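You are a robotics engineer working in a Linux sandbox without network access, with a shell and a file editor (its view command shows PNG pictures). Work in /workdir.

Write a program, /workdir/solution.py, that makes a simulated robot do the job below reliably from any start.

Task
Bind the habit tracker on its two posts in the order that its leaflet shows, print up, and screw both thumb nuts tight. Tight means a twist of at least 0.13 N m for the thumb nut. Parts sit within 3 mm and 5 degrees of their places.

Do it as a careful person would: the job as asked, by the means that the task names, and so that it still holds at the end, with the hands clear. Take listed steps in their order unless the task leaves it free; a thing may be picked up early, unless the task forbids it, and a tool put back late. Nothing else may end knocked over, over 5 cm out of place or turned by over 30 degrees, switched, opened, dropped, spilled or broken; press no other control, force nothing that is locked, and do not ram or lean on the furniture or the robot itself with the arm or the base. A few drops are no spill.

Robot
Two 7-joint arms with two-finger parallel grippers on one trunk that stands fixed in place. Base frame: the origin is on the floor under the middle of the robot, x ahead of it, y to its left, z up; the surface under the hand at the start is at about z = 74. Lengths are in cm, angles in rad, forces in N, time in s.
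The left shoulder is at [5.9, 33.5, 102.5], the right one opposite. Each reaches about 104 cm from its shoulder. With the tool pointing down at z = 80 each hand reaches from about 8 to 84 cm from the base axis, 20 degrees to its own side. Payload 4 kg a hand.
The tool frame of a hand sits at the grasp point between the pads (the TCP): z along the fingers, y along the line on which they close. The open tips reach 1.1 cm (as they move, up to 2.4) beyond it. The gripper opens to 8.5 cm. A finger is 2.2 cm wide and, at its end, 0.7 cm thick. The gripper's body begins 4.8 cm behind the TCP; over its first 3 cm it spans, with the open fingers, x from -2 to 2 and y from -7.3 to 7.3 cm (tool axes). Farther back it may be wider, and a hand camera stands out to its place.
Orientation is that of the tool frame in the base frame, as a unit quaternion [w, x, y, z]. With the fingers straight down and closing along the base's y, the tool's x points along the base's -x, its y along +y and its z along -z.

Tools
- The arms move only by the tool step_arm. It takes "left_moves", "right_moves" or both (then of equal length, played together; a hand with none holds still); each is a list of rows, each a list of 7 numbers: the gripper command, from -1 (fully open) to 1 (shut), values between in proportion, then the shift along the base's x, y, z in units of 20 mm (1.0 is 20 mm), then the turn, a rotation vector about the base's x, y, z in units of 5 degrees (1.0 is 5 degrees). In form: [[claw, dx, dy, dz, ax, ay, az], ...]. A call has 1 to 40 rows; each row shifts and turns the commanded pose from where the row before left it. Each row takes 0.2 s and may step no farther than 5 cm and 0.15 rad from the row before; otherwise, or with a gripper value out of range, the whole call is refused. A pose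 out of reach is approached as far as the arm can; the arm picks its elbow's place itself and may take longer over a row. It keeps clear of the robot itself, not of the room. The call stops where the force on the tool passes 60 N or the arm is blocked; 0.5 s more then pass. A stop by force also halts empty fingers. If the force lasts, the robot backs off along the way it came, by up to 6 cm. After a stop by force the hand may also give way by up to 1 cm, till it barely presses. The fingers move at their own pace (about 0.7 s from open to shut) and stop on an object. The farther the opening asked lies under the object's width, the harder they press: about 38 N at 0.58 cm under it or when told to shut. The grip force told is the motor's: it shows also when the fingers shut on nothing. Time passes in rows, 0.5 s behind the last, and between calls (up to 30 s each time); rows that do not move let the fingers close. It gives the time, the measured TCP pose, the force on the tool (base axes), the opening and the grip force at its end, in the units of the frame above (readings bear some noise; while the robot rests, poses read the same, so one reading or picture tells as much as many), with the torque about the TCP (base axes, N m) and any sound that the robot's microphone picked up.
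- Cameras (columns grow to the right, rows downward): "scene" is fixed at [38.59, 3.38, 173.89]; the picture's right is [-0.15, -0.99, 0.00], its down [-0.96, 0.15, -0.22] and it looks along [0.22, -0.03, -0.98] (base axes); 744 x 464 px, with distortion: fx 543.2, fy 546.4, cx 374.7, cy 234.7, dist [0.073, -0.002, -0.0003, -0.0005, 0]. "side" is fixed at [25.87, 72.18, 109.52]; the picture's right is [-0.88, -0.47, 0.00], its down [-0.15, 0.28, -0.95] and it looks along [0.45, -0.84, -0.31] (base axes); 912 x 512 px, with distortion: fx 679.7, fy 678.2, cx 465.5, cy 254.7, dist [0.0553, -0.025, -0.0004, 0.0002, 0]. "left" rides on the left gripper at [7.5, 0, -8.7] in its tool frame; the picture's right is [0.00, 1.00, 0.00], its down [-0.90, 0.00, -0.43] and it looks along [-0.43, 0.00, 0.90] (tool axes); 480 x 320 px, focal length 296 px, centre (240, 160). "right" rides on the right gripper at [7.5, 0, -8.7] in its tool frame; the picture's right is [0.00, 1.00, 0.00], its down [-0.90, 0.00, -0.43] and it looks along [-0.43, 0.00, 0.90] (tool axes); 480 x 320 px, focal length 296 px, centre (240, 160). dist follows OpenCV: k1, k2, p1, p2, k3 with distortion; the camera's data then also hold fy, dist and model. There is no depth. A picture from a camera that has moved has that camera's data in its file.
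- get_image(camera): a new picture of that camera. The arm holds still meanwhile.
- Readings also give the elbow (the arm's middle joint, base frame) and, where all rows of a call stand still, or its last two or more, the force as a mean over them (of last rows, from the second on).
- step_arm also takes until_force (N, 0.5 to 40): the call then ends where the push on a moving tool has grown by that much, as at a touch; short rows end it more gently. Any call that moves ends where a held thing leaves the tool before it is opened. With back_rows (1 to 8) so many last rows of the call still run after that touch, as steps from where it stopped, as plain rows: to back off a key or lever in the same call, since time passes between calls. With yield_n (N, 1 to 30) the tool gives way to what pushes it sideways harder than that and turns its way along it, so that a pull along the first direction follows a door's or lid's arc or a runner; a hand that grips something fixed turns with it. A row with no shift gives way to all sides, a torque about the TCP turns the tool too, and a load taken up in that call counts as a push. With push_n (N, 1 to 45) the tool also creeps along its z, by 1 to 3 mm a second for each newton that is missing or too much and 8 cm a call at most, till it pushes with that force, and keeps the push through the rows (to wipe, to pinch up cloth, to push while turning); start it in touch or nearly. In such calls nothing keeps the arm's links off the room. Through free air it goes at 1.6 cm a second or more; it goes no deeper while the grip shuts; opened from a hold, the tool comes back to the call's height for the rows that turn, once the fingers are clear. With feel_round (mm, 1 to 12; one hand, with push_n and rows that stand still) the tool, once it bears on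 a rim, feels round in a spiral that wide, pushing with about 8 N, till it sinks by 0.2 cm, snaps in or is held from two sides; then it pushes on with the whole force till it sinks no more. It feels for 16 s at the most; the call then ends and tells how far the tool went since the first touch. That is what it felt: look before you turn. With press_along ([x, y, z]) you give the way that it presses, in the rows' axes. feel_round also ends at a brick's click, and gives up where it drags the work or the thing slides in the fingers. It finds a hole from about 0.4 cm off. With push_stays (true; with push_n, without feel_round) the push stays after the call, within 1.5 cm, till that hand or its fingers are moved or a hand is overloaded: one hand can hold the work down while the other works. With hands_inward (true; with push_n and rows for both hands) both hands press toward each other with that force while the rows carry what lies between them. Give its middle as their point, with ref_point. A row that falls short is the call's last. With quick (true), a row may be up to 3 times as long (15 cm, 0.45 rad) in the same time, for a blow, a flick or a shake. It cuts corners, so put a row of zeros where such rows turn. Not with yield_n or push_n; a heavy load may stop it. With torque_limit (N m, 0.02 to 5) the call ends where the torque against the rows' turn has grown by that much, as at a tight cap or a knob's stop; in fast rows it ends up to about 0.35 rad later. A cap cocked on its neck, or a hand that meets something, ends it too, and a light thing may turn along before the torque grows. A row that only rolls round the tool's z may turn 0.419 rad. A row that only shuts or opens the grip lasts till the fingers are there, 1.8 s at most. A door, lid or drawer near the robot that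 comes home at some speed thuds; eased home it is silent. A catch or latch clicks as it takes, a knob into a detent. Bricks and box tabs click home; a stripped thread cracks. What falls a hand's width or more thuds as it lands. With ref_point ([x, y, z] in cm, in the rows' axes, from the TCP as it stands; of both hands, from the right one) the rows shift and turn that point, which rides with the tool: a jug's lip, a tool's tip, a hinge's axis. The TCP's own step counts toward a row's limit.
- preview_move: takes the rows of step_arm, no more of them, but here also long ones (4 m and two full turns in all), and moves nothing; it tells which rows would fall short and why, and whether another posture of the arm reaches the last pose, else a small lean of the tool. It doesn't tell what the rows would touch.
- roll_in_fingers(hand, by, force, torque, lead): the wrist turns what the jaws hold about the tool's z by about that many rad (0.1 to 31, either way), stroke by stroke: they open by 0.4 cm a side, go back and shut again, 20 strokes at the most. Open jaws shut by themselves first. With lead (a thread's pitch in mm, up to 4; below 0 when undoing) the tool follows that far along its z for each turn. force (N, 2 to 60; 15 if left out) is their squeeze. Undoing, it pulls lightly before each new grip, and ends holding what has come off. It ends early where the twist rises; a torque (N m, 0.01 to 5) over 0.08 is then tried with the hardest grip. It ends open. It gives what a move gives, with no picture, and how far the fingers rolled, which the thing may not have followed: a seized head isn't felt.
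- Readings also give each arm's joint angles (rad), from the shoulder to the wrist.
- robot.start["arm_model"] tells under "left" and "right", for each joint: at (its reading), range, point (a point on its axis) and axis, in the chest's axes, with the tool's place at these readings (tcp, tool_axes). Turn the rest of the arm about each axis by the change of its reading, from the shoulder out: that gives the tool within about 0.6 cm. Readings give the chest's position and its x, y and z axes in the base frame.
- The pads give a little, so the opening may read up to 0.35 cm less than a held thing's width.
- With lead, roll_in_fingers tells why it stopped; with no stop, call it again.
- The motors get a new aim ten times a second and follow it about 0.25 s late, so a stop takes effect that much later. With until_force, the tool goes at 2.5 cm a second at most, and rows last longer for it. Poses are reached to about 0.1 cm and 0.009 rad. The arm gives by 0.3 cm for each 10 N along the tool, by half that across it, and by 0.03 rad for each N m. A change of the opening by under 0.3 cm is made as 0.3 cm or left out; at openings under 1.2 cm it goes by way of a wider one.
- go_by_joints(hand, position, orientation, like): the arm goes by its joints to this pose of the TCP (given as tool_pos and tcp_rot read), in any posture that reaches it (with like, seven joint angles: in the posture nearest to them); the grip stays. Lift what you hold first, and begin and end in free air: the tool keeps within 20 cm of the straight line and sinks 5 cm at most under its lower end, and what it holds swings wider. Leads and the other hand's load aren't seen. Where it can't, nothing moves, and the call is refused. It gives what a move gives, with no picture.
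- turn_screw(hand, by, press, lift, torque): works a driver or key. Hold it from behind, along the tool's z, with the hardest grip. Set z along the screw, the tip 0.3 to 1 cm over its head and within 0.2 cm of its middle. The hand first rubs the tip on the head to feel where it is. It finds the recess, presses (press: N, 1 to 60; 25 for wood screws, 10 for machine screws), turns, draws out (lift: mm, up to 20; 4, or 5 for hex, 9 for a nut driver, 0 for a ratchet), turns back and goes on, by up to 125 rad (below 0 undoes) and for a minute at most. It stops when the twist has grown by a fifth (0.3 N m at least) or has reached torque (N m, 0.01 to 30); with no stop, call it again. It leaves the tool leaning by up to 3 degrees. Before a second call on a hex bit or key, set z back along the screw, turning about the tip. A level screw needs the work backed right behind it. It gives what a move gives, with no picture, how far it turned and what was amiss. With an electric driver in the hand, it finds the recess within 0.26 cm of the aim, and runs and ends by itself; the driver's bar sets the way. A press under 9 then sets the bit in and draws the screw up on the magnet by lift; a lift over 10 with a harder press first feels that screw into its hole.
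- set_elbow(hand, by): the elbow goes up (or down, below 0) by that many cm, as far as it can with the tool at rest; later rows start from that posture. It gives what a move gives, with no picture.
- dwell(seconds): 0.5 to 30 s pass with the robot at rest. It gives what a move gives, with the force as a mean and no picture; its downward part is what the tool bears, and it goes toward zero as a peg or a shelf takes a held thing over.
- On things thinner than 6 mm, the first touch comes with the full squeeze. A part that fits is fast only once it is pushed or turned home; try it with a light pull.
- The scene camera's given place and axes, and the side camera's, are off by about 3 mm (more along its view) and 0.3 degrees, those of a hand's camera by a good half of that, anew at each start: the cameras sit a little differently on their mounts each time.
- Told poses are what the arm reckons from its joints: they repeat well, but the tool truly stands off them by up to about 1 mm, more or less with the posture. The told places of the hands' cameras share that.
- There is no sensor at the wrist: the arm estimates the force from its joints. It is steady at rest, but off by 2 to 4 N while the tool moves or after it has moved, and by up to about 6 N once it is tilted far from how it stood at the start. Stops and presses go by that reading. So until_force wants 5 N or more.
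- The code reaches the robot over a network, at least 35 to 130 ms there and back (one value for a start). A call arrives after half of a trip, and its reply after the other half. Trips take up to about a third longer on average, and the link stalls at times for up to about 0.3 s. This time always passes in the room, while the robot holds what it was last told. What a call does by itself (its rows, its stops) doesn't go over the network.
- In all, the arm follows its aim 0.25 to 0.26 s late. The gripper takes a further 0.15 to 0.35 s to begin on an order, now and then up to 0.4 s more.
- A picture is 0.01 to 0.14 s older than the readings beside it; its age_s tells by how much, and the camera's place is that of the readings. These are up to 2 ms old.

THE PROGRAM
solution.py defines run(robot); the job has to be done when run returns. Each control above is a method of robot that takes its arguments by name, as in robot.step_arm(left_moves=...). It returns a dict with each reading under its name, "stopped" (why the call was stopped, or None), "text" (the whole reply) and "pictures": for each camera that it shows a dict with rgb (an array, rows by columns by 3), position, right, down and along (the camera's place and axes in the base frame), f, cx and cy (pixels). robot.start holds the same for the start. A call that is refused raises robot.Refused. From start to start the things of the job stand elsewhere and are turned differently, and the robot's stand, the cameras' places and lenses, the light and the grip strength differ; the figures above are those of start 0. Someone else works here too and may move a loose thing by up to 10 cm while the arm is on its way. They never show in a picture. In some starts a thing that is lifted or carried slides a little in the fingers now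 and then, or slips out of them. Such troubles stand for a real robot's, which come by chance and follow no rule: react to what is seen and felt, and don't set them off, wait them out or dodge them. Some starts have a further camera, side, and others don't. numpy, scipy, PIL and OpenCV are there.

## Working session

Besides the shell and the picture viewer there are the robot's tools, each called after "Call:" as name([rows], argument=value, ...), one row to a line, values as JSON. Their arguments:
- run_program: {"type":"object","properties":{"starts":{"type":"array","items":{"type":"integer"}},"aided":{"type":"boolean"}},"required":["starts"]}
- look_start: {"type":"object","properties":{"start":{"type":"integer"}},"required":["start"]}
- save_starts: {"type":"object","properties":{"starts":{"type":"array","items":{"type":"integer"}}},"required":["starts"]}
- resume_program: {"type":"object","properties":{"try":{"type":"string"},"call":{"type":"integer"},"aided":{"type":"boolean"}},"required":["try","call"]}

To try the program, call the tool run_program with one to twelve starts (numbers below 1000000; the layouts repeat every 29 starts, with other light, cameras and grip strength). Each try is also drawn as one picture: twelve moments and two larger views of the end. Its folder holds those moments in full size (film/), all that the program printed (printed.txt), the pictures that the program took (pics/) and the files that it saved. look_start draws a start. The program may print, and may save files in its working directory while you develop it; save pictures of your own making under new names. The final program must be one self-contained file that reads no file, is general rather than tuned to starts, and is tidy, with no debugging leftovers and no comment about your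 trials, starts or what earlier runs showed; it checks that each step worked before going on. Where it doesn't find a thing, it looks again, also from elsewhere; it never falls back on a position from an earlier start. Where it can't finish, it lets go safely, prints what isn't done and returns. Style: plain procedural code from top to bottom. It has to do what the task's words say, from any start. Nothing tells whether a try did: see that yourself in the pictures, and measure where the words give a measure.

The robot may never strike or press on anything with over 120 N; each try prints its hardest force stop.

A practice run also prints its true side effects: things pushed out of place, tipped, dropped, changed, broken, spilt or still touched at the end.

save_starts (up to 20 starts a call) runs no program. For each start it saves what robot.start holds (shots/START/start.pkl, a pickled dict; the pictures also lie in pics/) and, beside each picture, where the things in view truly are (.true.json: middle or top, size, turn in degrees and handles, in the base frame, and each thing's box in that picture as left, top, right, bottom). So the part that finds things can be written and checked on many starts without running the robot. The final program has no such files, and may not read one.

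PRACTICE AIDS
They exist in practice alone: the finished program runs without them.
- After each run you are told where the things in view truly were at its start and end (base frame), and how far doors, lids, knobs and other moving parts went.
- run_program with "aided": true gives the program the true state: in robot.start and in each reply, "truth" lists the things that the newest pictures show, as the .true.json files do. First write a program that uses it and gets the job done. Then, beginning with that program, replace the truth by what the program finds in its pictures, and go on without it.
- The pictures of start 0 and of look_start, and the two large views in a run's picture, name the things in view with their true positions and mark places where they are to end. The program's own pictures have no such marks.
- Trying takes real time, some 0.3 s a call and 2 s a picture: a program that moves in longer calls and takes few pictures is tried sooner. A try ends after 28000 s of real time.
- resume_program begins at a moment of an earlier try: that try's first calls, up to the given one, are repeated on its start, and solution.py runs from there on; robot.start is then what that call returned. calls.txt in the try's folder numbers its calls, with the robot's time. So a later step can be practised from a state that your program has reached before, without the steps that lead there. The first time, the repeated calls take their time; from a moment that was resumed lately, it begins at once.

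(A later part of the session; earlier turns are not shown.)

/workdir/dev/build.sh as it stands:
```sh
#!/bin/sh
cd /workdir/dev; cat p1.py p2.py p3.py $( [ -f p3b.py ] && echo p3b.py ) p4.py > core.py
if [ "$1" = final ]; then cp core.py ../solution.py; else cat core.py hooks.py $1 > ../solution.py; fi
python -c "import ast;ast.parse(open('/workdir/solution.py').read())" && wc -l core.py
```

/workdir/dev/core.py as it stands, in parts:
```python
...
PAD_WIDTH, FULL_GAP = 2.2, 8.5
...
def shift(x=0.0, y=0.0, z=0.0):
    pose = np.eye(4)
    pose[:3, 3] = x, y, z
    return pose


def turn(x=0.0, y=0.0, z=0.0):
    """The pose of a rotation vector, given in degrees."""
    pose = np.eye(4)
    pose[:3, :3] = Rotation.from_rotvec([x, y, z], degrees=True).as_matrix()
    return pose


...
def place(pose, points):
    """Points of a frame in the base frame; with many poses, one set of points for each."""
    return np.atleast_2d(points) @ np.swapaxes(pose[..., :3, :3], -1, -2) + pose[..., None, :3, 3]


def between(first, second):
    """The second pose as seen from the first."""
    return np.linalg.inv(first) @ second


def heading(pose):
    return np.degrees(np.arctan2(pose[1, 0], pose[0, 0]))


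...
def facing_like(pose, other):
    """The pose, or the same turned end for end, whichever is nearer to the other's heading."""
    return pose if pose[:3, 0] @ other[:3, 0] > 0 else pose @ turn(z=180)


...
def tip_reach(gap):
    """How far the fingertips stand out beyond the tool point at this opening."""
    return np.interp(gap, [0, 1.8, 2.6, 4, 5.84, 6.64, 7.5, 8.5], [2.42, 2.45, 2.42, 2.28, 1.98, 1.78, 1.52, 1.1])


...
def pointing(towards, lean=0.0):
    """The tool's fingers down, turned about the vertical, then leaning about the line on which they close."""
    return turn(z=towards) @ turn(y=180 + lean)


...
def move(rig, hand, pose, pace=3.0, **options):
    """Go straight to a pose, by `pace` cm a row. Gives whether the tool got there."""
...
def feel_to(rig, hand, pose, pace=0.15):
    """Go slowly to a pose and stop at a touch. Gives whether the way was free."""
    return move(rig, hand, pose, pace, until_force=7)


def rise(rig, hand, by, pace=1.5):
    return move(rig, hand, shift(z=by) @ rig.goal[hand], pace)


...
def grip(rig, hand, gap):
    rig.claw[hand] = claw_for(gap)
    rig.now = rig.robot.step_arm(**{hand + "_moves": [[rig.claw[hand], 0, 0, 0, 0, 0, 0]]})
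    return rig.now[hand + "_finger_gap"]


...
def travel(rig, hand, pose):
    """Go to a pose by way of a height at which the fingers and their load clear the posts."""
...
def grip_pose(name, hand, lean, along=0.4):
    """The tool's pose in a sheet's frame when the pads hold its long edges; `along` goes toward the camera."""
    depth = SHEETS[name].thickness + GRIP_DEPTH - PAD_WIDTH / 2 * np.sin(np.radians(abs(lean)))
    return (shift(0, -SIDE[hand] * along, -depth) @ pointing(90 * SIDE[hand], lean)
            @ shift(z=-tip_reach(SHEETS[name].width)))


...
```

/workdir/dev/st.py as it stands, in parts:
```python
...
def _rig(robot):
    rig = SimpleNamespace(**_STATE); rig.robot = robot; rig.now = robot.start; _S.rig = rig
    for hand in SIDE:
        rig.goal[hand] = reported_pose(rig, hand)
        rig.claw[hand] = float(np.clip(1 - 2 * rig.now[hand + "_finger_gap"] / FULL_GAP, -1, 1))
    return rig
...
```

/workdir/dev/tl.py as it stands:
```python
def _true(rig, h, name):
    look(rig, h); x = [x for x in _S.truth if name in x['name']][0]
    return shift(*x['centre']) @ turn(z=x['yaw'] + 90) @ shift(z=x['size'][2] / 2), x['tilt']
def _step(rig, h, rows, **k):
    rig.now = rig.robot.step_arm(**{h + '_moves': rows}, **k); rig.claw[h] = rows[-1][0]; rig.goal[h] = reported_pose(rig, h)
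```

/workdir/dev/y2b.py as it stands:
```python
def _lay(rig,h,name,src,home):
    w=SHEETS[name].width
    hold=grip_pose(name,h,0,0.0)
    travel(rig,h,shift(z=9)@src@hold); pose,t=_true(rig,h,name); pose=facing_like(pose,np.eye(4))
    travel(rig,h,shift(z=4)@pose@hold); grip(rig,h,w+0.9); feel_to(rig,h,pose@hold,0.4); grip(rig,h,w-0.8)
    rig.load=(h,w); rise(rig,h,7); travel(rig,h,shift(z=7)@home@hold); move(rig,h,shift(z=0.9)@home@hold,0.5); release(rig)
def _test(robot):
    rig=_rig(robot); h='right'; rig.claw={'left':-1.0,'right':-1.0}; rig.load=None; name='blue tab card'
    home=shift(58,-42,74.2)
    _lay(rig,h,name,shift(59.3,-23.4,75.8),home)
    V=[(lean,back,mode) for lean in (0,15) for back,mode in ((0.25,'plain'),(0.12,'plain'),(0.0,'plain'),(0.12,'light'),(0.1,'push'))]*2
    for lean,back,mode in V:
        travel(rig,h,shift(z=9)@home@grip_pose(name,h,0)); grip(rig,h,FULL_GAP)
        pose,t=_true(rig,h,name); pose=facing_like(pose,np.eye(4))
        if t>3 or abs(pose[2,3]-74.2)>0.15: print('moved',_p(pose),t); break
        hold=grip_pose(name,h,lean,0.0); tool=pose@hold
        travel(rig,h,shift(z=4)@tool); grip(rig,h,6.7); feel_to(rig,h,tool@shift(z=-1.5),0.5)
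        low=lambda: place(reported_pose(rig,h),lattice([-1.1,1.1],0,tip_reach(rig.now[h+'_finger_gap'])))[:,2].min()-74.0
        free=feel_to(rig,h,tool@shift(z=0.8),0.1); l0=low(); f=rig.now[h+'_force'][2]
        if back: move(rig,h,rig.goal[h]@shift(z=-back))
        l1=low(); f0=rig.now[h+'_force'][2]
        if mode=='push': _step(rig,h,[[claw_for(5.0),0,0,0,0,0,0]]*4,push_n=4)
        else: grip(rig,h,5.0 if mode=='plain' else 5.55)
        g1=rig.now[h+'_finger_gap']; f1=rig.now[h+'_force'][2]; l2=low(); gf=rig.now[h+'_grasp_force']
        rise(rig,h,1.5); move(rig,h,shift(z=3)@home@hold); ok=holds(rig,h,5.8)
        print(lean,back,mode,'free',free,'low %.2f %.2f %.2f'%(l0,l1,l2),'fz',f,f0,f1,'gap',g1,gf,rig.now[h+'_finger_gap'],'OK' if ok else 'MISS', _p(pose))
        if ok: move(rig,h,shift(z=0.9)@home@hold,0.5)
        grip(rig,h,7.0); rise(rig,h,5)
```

Call:
resume_program(try="023_start2001", call=42, aided=true)

```text
start 2001: the program ran to its end; ended at 513 s after 299 calls; force stops 2, the hardest at 124 N; side effects: pressed on leaflet ledge low with the arm or base; picture: runs/028_start2001/film.png
truly, at the start (base frame, cm): blue page block middle [67.8, 18.6, 75.9], turned -90.0 degrees; blue tab card middle [59.0, -23.8, 75.7], turned -90.0 degrees; orange page block middle [50.2, 18.6, 75.9], turned -90.0 degrees; orange tab card middle [76.6, -23.8, 75.7], turned -90.0 degrees; yellow page block middle [76.6, 18.6, 75.9], turned -90.0 degrees; yellow tab card middle [50.2, -23.8, 75.7], turned -90.0 degrees; green page block middle [59.0, 18.6, 75.9], turned -90.0 degrees; green tab card middle [67.8, -23.8, 75.7], turned -90.0 degrees; starry front cover middle [50.9, -2.4, 75.7], turned -90.0 degrees; spine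 bar middle [58.4, -2.4, 75.7], turned -90.0 degrees; thumb nut middle [74.9, -1.2, 75.4], turned 89.0 degrees; thumb nut middle [73.7, -5.9, 75.4], turned -80.0 degrees; binding project board middle [63.4, -2.4, 74.8], turned -90.0 degrees; tracker back cover middle [67.9, -2.4, 77.3], turned -90.0 degrees
truly, at the end (base frame, cm): blue page block middle [67.8, 18.6, 75.9], turned -90.0 degrees; blue tab card middle [57.4, -41.6, 74.1], turned -91.0 degrees; orange page block middle [50.2, 18.6, 75.9], turned -90.0 degrees; orange tab card middle [76.6, -23.8, 75.7], turned -90.0 degrees; yellow page block middle [76.6, 18.6, 75.9], turned -90.0 degrees; yellow tab card middle [50.2, -23.8, 75.7], turned -90.0 degrees; green page block middle [59.0, 18.6, 75.9], turned -90.0 degrees; green tab card middle [67.8, -23.8, 75.7], turned -90.0 degrees; starry front cover middle [50.9, -2.4, 75.7], turned -90.0 degrees; spine bar middle [58.4, -2.4, 75.7], turned -90.0 degrees; thumb nut middle [74.9, -1.2, 75.4], turned 89.0 degrees; thumb nut middle [73.7, -5.9, 75.4], turned -80.0 degrees; binding project board middle [63.4, -2.4, 74.8], turned -90.0 degrees; tracker back cover middle [67.9, -2.4, 77.3], turned -90.0 degrees
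0 0.25 plain free False low -0.12 0.08 0.07 fz -0.5 -2.4 3.1 gap 5.08 1.8 5.04 MISS (58.10 -42.00 74.20 h0.0 t0.0)
0 0.12 plain free False low -0.11 -0.02 0.10 fz 2.0 0.1 5.4 gap 4.76 1.9 5.04 MISS (58.20 -42.00 74.20 h0.0 t0.0)
0 0.0 plain free False low -0.10 -0.10 0.08 fz -0.6 -0.6 5.2 gap 5.08 1.9 5.04 MISS (58.40 -42.00 74.20 h0.0 t0.0)
0 0.12 light free False low -0.10 -0.00 0.05 fz -0.1 -1.3 1.6 gap 5.56 2.0 5.52 MISS (58.60 -42.00 74.20 h0.0 t0.0)
0 0.1 push free False low -0.14 -0.03 0.06 fz -1.2 -2.0 4.0 gap 5.08 2.4 5.04 MISS (58.80 -42.00 74.20 h0.0 t0.0)
15 0.25 plain free False low 5.32 5.53 5.18 fz -1.8 -2.3 -2.3 gap 5.04 0.1 5.04 MISS (58.90 -42.00 74.20 h0.0 t0.0)
15 0.12 plain free False low -0.10 0.01 -0.06 fz -1.4 -3.6 -0.6 gap 5.8 33.7 5.8 OK (58.90 -42.00 74.20 h0.0 t0.0)
15 0.0 plain free False low -0.14 -0.14 -0.09 fz -0.3 -0.3 3.0 gap 5.8 34.1 5.8 OK (58.10 -41.90 74.20 h-1.0 t0.0)
15 0.12 light free False low -0.09 -0.01 -0.07 fz -0.1 -1.7 -0.2 gap 5.8 16.7 5.8 OK (58.60 -42.00 74.20 h1.0 t0.0)
15 0.1 push free False low -0.14 -0.04 -0.11 fz -1.3 -3.0 3.9 gap 5.8 33.4 5.8 OK (58.30 -41.50 74.20 h1.0 t0.0)
0 0.25 plain free False low -0.15 -0.05 -0.02 fz 2.2 0.6 4.8 gap 5.12 1.8 5.0 MISS (58.10 -41.60 74.20 h0.0 t0.0)
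0 0.12 plain free False low -0.14 -0.04 0.04 fz 0.1 -1.9 4.4 gap 5.04 0.9 5.0 MISS (58.00 -41.80 74.20 h0.0 t0.0)
0 0.0 plain free False low -0.12 -0.12 0.07 fz 0.7 0.7 7.3 gap 5.04 1.5 5.0 MISS (58.20 -41.80 74.20 h0.0 t0.0)
0 0.12 light free False low -0.09 0.00 0.03 fz 0.1 -2.4 2.3 gap 5.64 1.6 5.6 MISS (58.30 -41.80 74.20 h0.0 t0.0)
0 0.1 push free False low -0.10 -0.09 0.08 fz 1.2 0.2 3.6 gap 5.0 0.0 5.0 MISS (58.40 -41.80 74.20 h0.0 t0.0)
15 0.25 plain free False low 4.06 4.28 3.93 fz -3.1 -4.2 -4.3 gap 5.0 0.2 5.0 MISS (58.60 -41.80 74.20 h0.0 t0.0)
15 0.12 plain free False low -0.13 -0.03 -0.08 fz -1.8 -3.0 0.8 gap 5.8 33.3 5.8 OK (58.60 -41.80 74.20 h0.0 t0.0)
15 0.0 plain free False low -0.09 -0.09 -0.06 fz -0.8 -0.8 3.2 gap 5.8 33.5 5.8 OK (58.00 -42.30 74.20 h1.0 t0.0)
15 0.12 light free False low -0.11 -0.03 -0.08 fz -0.9 -2.7 0.4 gap 5.8 16.2 5.8 OK (58.40 -41.70 74.20 h0.0 t0.0)
15 0.1 push free False low -0.04 -0.07 -0.12 fz -0.5 -1.9 125.8 gap 5.92 43.1 5.96 OK (57.90 -41.60 74.20 h0.0 t0.0)
```

```bash
cd /workdir; grep -n -E "elbow|tuck" runs/028_start2001/log.txt | cut -c1-220 | awk 'NR<8 || NR>30' | head -70
```

```text
4:  73.9 c9 elbow [34.4, -33.2, 133.48]
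5:  75.1 c10 elbow [35.0, -33.3, 132.89]
6:  78.3 c11 elbow [37.79, -34.0, 129.97]
8:  81.7 c13 elbow [34.3, -33.19, 133.61]
10:  83.7 c15 elbow [34.0, -32.99, 133.89]
13:  85.3 c18 elbow [34.51, -33.22, 133.5]
14:  87.7 c19 elbow [36.51, -33.7, 131.5]
49: 135.8 c52 !! move right to (58.40 -42.00 74.57 h90.0 t0.0) at (58.41 -42.04 75.66 h89.8 t0.2) row 18 (right hand): TOUCH [-0.2, -0.3, -0.6] gap 6.72 elbow [38.29, -34.42, 129.41]
50: 135.8 c52 elbow [38.29, -34.42, 129.41]
52: 137.9 c54 elbow [37.61, -34.31, 130.3]
53: 138.7 c55 elbow [36.78, -34.3, 131.1]
55: 141.3 c57 elbow [34.4, -34.0, 133.48]
56: 142.1 c58 elbow [34.31, -34.01, 133.6]
57: 142.9 c59 elbow [33.98, -33.69, 133.91]
60: 145.0 c62 elbow [34.71, -34.1, 133.29]
61: 147.6 c63 elbow [36.7, -34.19, 131.3]
63: 150.3 c65 elbow [37.81, -34.6, 130.02]
64: 154.4 c66 !! move right to (58.60 -42.00 74.57 h90.0 t0.0) at (58.63 -42.03 75.66 h90.4 t0.2) row 18 (right hand): TOUCH [0.4, -0.1, -0.1] gap 6.72 elbow [38.31, -34.8, 129.4]
65: 154.4 c66 elbow [38.31, -34.8, 129.4]
66: 155.2 c67 elbow [38.31, -34.8, 129.4]
68: 157.2 c69 elbow [37.61, -34.7, 130.21]
69: 158.0 c70 elbow [36.81, -34.59, 131.21]
71: 160.6 c72 elbow [34.4, -34.29, 133.5]
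72: 161.4 c73 elbow [34.28, -34.3, 133.58]
73: 162.2 c74 elbow [33.92, -34.09, 134.0]
76: 164.4 c77 elbow [34.7, -34.4, 133.2]
77: 166.8 c78 elbow [36.7, -34.41, 131.18]
79: 169.8 c80 elbow [37.81, -34.79, 129.99]
80: 173.7 c81 !! move right to (58.80 -42.00 74.57 h90.0 t0.0) at (58.79 -42.01 75.62 h89.8 t0.1) row 17 (right hand): TOUCH [0.3, 1.8, -1.2] gap 6.72 elbow [38.32, -34.91, 129.3]
81: 173.7 c81 elbow [38.32, -34.91, 129.3]
82: 174.5 c82 elbow [38.3, -34.89, 129.41]
83: 177.3 c84 elbow [37.59, -34.8, 130.18]
84: 178.1 c85 elbow [36.9, -34.8, 131.01]
86: 180.6 c87 elbow [34.41, -34.6, 133.5]
87: 181.4 c88 elbow [34.41, -34.6, 133.5]
88: 182.2 c89 elbow [33.99, -34.3, 133.92]
91: 185.6 c92 !! move right to (58.90 -42.51 83.68 h90.0 t15.0) at (58.23 -41.89 83.74 h90.4 t4.5) row 2 (right hand): the arm was blocked (upper arm on something outside) [-0.5, 0.0, -3.0] gap 8.52 elbow [34.5, -35.68, 
92: 185.6 c92 elbow [34.5, -35.68, 133.31]
94: 189.4 c94 !! move right to (58.90 -42.90 77.03 h90.0 t15.0) at (59.04 -40.50 82.62 h92.5 t7.9) row 6 (right hand): the arm was blocked (upper arm on something outside) [0.1, -1.9, -1.9] gap 6.72 elbow [35.4, -35.9, 1
95: 189.4 c94 elbow [35.4, -35.9, 132.4]
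96: 195.6 c95 !! move right to (58.90 -42.31 74.81 h90.0 t15.0) at (59.53 -39.91 81.23 h93.3 t9.1) row 24 (right hand): the arm was blocked (upper arm on something outside) [-0.7, -0.6, -1.8] gap 6.72 elbow [36.21, -35.9
97: 195.6 c95 elbow [36.21, -35.9, 131.61]
98: 196.4 c96 elbow [36.09, -35.89, 131.71]
100: 198.4 c98 elbow [35.4, -35.8, 132.49]
101: 200.2 c99 !! move right to (58.00 -42.51 78.58 h90.0 t15.0) at (58.99 -40.50 81.42 h93.1 t10.4) row 2 (right hand): the arm was blocked (upper arm on something outside) [0.5, -0.5, -3.0] gap 5.04 elbow [36.31, -35.8
102: 200.2 c99 elbow [36.31, -35.81, 131.5]
104: 202.8 c101 elbow [34.22, -35.51, 133.58]
105: 203.8 c102 elbow [34.5, -31.6, 133.4]
108: 207.1 c105 !! move right to (58.90 -42.51 83.68 h90.0 t15.0) at (58.69 -42.01 83.87 h90.2 t11.8) row 2 (right hand): the arm was blocked (upper arm on something outside) [-0.6, 0.5, -2.9] gap 8.52 elbow [36.19, -35.
109: 207.1 c105 elbow [36.19, -35.79, 131.68]
111: 211.7 c107 elbow [38.91, -38.89, 128.0]
112: 215.9 c108 !! move right to (58.90 -42.31 74.81 h90.0 t15.0) at (58.88 -42.49 75.88 h90.2 t14.8) row 18 (right hand): TOUCH [-0.6, -1.1, -1.4] gap 6.72 elbow [39.4, -38.7, 127.39]
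113: 215.9 c108 elbow [39.4, -38.7, 127.39]
114: 216.7 c109 elbow [39.4, -38.71, 127.5]
116: 218.9 c111 elbow [38.81, -38.49, 128.3]
117: 219.7 c112 elbow [38.11, -38.49, 129.2]
118: 221.2 c113 elbow [38.77, -38.99, 128.19]
120: 223.8 c115 !! move right to (58.00 -42.51 81.48 h90.0 t15.0) at (57.37 -42.30 78.13 h89.4 t15.5) row 4 (right hand): the arm was blocked (upper arm on something outside) [-0.5, -1.9, -1.8] gap 7.04 elbow [38.11, -38
121: 223.8 c115 elbow [38.11, -38.6, 129.1]
122: 225.7 c116 !! move right to (57.37 -42.30 83.68 h89.4 t15.5) at (55.75 -41.71 79.44 h88.5 t17.0) row 4 (right hand): the arm was blocked (upper arm on something outside) [-0.1, -0.4, -1.1] gap 7.04 elbow [38.0, -38.
123: 225.7 c116 elbow [38.0, -38.5, 129.3]
126: 228.9 c119 !! move right to (55.75 -41.71 83.68 h88.2 t17.2) at (54.85 -41.36 81.20 h88.0 t18.5) row 3 (right hand): the arm was blocked (upper arm on something outside) [-0.7, -1.1, -0.9] gap 8.52 elbow [37.69, -37
127: 228.9 c119 elbow [37.69, -37.99, 129.7]
129: 232.8 c121 elbow [38.31, -39.71, 128.6]
130: 236.5 c122 !! move right to (58.09 -42.21 74.81 h89.0 t15.0) at (57.96 -42.57 75.85 h88.7 t15.2) row 15 (right hand): TOUCH [-2.7, -1.9, -0.3] gap 6.72 elbow [38.89, -39.29, 128.01]
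131: 236.5 c122 elbow [38.89, -39.29, 128.01]
133: 238.7 c124 elbow [38.19, -39.1, 128.91]
134: 239.4 c125 !! move right to (58.00 -42.51 78.58 h90.0 t15.0) at (57.52 -42.47 77.48 h89.6 t15.2)  [0.8, -0.7, -1.3] gap 5.8 elbow [38.2, -39.0, 128.91]
135: 239.4 c125 elbow [38.2, -39.0, 128.91]
136: 240.6 c126 !! move right to (58.00 -42.51 76.48 h90.0 t15.0) at (58.51 -42.64 77.57 h90.6 t14.7)  [-2.4, -1.7, -2.4] gap 5.8 elbow [38.2, -39.09, 128.9]
```

View /workdir/runs/028_start2001/film.png

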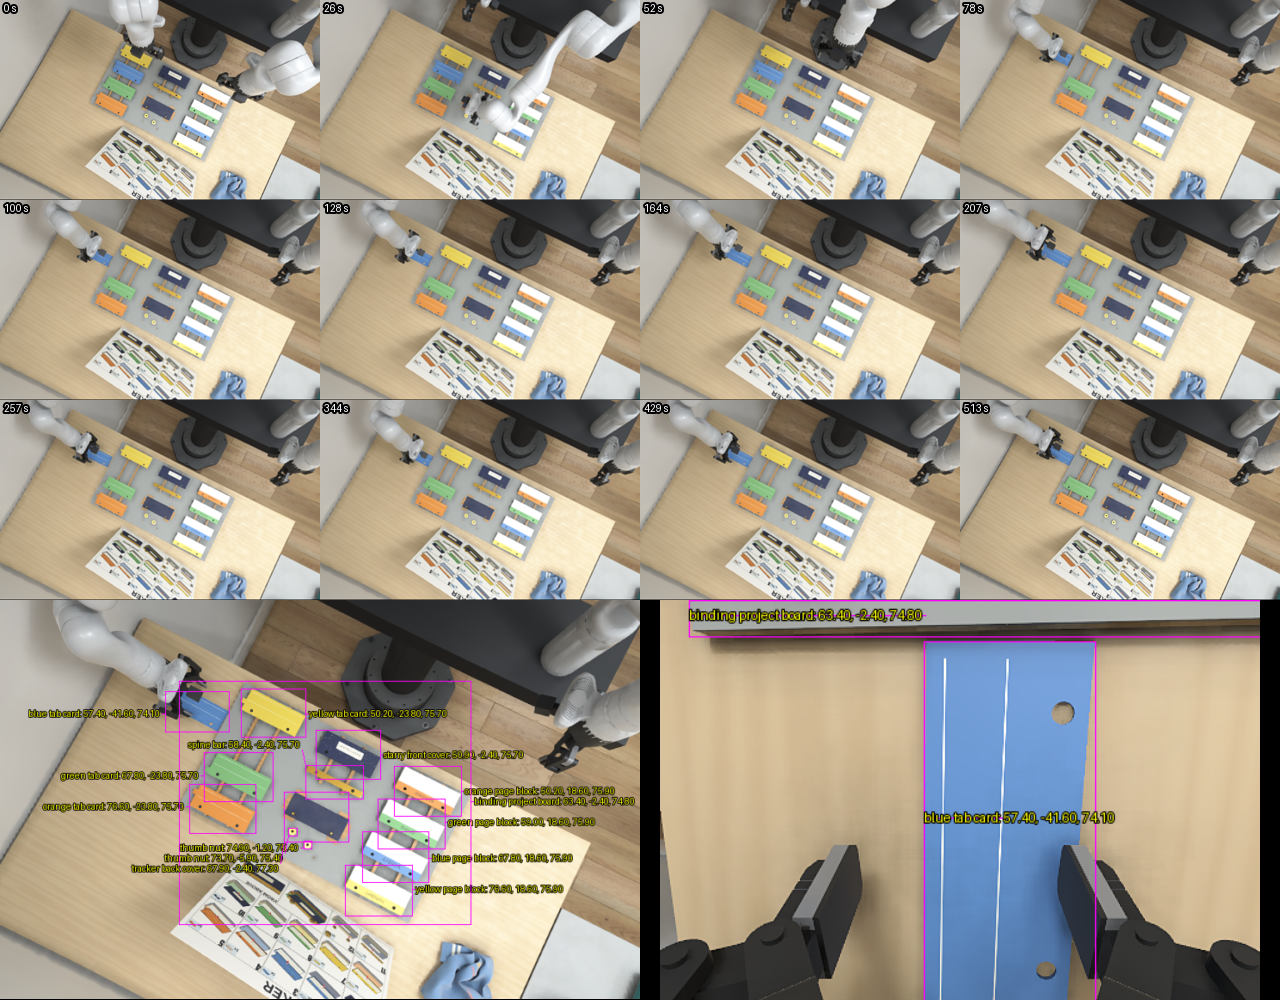

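```bash
cd /workdir/dev
python - <<'E'
s=open('/workdir/dev/y2b.py').read()
open('/workdir/dev/tl2.py','w').write(s[:s.index('def _test')])
E
cat > y3b.py <<'E'
def _test(robot):
    rig=_rig(robot); h='right'; rig.claw={'left':-1.0,'right':-1.0}; rig.load=None
    for name,src,home in (('blue tab card',shift(59.3,-23.4,75.8),shift(56,-36.5,74.2)@turn(z=90)),('spine bar',shift(58.8,-2.4,75.9),shift(60,-14,75.1)@turn(z=90))):
      _lay(rig,h,name,src,home); sg=1
      for gap,lean,press in [(g,l,p) for g in (0,5) for l in (0,20) for p in (0.0,0.15,0.3)]:
        travel(rig,h,shift(z=9)@home@grip_pose(name,h,0)); grip(rig,h,FULL_GAP)
        pose,t=_true(rig,h,name); pose=facing_like(pose,home)
        sg=-1 if between(home,pose)[0,3]>0 else 1
        tool=pose@shift(z=1.1*np.sin(np.radians(lean)))@pointing(180,-lean)@shift(-1.1*np.sign(lean)*0,0,-tip_reach(gap))
        if lean: tool=pose@pointing(180,lean)@shift(1.1,0,-tip_reach(gap))@shift(z=0)
        if lean and place(tool,[[-1.1,0,tip_reach(gap)]])[0,2]>place(tool,[[1.1,0,tip_reach(gap)]])[0,2]: tool=pose@pointing(180,lean)@shift(-1.1,0,-tip_reach(gap))
        travel(rig,h,shift(z=4)@tool); grip(rig,h,gap); feel_to(rig,h,shift(z=1)@tool,0.5)
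        free=feel_to(rig,h,shift(z=-0.8)@tool,0.1); z0=(rig.goal[h]-tool)[2,3]
        if press: move(rig,h,shift(z=-press)@rig.goal[h],0.1)
        f=rig.now[h+'_force']
        d=pose[:3,0]*1.6*sg
        move(rig,h,shift(*d)@rig.goal[h],0.3); f2=rig.now[h+'_force']
        rise(rig,h,8); grip(rig,h,FULL_GAP)
        p2,t=_true(rig,h,name); p2=facing_like(p2,home)
        print(name[:5],'gap',gap,'lean',lean,'press',press,'z0 %.2f'%z0,f,f2,'moved %.1f of 1.6, along %.1f, turn %.0f'%(between(pose,p2)[0,3]*sg,between(pose,p2)[1,3],heading(between(pose,p2))),'elbow',rig.now['right_elbow'][1])
E
cat st.py tl.py tl2.py y3b.py > y3.py; ./build.sh y3.py
```

```text
1506 core.py
```

Call:
resume_program(try="023_start2001", call=42, aided=true)

```text
start 2001: the program ran to its end; ended at 695 s after 358 calls; force stops 0; side effects: pressed on leaflet ledge low with the arm or base; picture: runs/029_start2001/film.png
truly, at the start (base frame, cm): blue page block middle [67.8, 18.6, 75.9], turned -90.0 degrees; blue tab card middle [59.0, -23.8, 75.7], turned -90.0 degrees; orange page block middle [50.2, 18.6, 75.9], turned -90.0 degrees; orange tab card middle [76.6, -23.8, 75.7], turned -90.0 degrees; yellow page block middle [76.6, 18.6, 75.9], turned -90.0 degrees; yellow tab card middle [50.2, -23.8, 75.7], turned -90.0 degrees; green page block middle [59.0, 18.6, 75.9], turned -90.0 degrees; green tab card middle [67.8, -23.8, 75.7], turned -90.0 degrees; starry front cover middle [50.9, -2.4, 75.7], turned -90.0 degrees; spine bar middle [58.4, -2.4, 75.7], turned -90.0 degrees; thumb nut middle [74.9, -1.2, 75.4], turned 89.0 degrees; thumb nut middle [73.7, -5.9, 75.4], turned -80.0 degrees; binding project board middle [63.4, -2.4, 74.8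], turned -90.0 degrees; tracker back cover middle [67.9, -2.4, 77.3], turned -90.0 degrees
truly, at the end (base frame, cm): blue page block middle [67.8, 18.6, 75.9], turned -90.0 degrees; blue tab card middle [56.7, -34.6, 74.7], turned 0.0 degrees; orange page block middle [50.2, 18.6, 75.9], turned -90.0 degrees; orange tab card middle [76.6, -23.8, 75.7], turned -90.0 degrees; yellow page block middle [76.6, 18.6, 75.9], turned -90.0 degrees; yellow tab card middle [50.2, -23.8, 75.7], turned -90.0 degrees; green page block middle [59.0, 18.6, 75.9], turned -90.0 degrees; green tab card middle [67.8, -23.8, 75.7], turned -90.0 degrees; starry front cover middle [50.9, -2.4, 75.7], turned -90.0 degrees; spine bar middle [59.9, -14.2, 74.9], turned 0.0 degrees; thumb nut middle [74.9, -1.2, 75.4], turned 89.0 degrees; thumb nut middle [73.7, -5.9, 75.4], turned -80.0 degrees; binding project board middle [63.4, -2.4, 74.8], turned -90.0 degrees; tracker back cover middle [67.9, -2.4, 77.3], turned -90.0 degrees; binding leaflet middle [94.7, 6.4, 87.3], turned -95.0 degrees
n 0 elbow -36.21
blue  gap 0 lean 20 press 0.15 z0 -0.00 [-2.5, -0.6, 0.8] [-2.4, 0.1, -1.1] moved -0.0 of 1.6, along 0.0, turn 0 elbow -36.91
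blue  gap 0 lean 20 press 0.3 z0 0.04 [-4.3, -1.9, 4.9] [-2.2, -1.5, -2.4] moved -0.0 of 1.6, along 0.0, turn 0 elbow -36.79
blue  gap 5 lean 0 press 0.0 z0 0.12 [-0.2, 0.3, -0.6] [1.0, 1.1, -1.0] moved -0.0 of 1.6, along 0.0, turn 0 elbow -30.71
blue  gap 5 lean 0 press 0.15 z0 0.11 [0.5, -1.7, 2.5] [0.3, -0.2, -1.1] moved -0.0 of 1.6, along 0.0, turn 0 elbow -28.51
blue  gap 5 lean 0 press 0.3 z0 0.10 [-2.6, 0.8, 4.1] [1.0, 1.5, -0.5] moved -0.0 of 1.6, along 0.0, turn 0 elbow -30.39
blue  gap 5 lean 20 press 0.0 z0 -0.05 [-1.1, -1.6, -1.3] [-1.6, -0.1, -2.1] moved -0.0 of 1.6, along 0.0, turn -1 elbow -37.0
blue  gap 5 lean 20 press 0.15 z0 2.51 [-2.4, 0.5, -1.3] [-0.4, 0.2, -1.3] moved -0.0 of 1.6, along 0.0, turn -0 elbow -36.3
blue  gap 5 lean 20 press 0.3 z0 -0.04 [-2.7, 0.4, 4.9] [-2.4, -1.0, -2.1] moved -0.2 of 1.6, along -0.1, turn 2 elbow -36.0
spine gap 0 lean 0 press 0.0 z0 -0.09 [-0.8, 0.0, -0.6] [-0.7, -0.9, -1.2] moved 0.0 of 1.6, along 0.0, turn 0 elbow -16.09
spine gap 0 lean 0 press 0.15 z0 -0.05 [-2.2, -0.1, 1.4] [-0.9, -5.6, 3.5] moved 0.0 of 1.6, along 0.0, turn 0 elbow -16.18
spine gap 0 lean 0 press 0.3 z0 -0.04 [-2.4, -1.6, 4.6] [-0.5, -4.4, 3.2] moved 0.0 of 1.6, along 0.0, turn 0 elbow -16.8
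spine gap 0 lean 20 press 0.0 z0 -0.08 [0.7, -0.7, -0.7] [-0.7, -0.8, -2.7] moved 0.0 of 1.6, along 0.0, turn 0 elbow -25.39
spine gap 0 lean 20 press 0.15 z0 -0.05 [-1.3, -2.0, 1.5] [-0.1, -2.6, -3.3] moved 0.0 of 1.6, along 0.0, turn 0 elbow -25.42
spine gap 0 lean 20 press 0.3 z0 -0.07 [-1.8, -1.2, 5.0] [-2.2, -2.1, -1.9] moved 0.0 of 1.6, along 0.0, turn 0 elbow -22.41
spine gap 5 lean 0 press 0.0 z0 -0.06 [0.1, -1.4, -0.8] [0.1, -2.7, -0.7] moved 0.0 of 1.6, along 0.0, turn 0 elbow -14.81
spine gap 5 lean 0 press 0.15 z0 -0.01 [-0.3, -0.9, 2.3] [-0.1, -3.2, 1.4] moved 0.0 of 1.6, along 0.0, turn 0 elbow -14.82
spine gap 5 lean 0 press 0.3 z0 -0.03 [-0.7, -0.7, 5.1] [1.4, -4.7, 1.3] moved 0.0 of 1.6, along 0.0, turn 0 elbow -14.98
spine gap 5 lean 20 press 0.0 z0 -0.03 [-1.6, -0.1, 0.1] [-1.7, -1.7, -3.0] moved 0.0 of 1.6, along 0.0, turn 0 elbow -23.3
spine gap 5 lean 20 press 0.15 z0 -0.07 [-1.7, -1.3, 1.8] [-0.8, -2.0, -2.4] moved 0.0 of 1.6, along 0.0, turn 0 elbow -23.22
spine gap 5 lean 20 press 0.3 z0 -0.03 [-2.5, -0.9, 5.3] [0.0, -2.7, -0.5] moved 0.0 of 1.6, along 0.0, turn 0 elbow -23.41
```

```bash
cd /workdir/dev; python vs.py 023_start2001 3 0.9 2 3 7 021_start1042/60 023_start2001/54 023_start2002/23 023_start2002/85 023_start2006/38 023_start2003/93
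```

```text
(no output)
```

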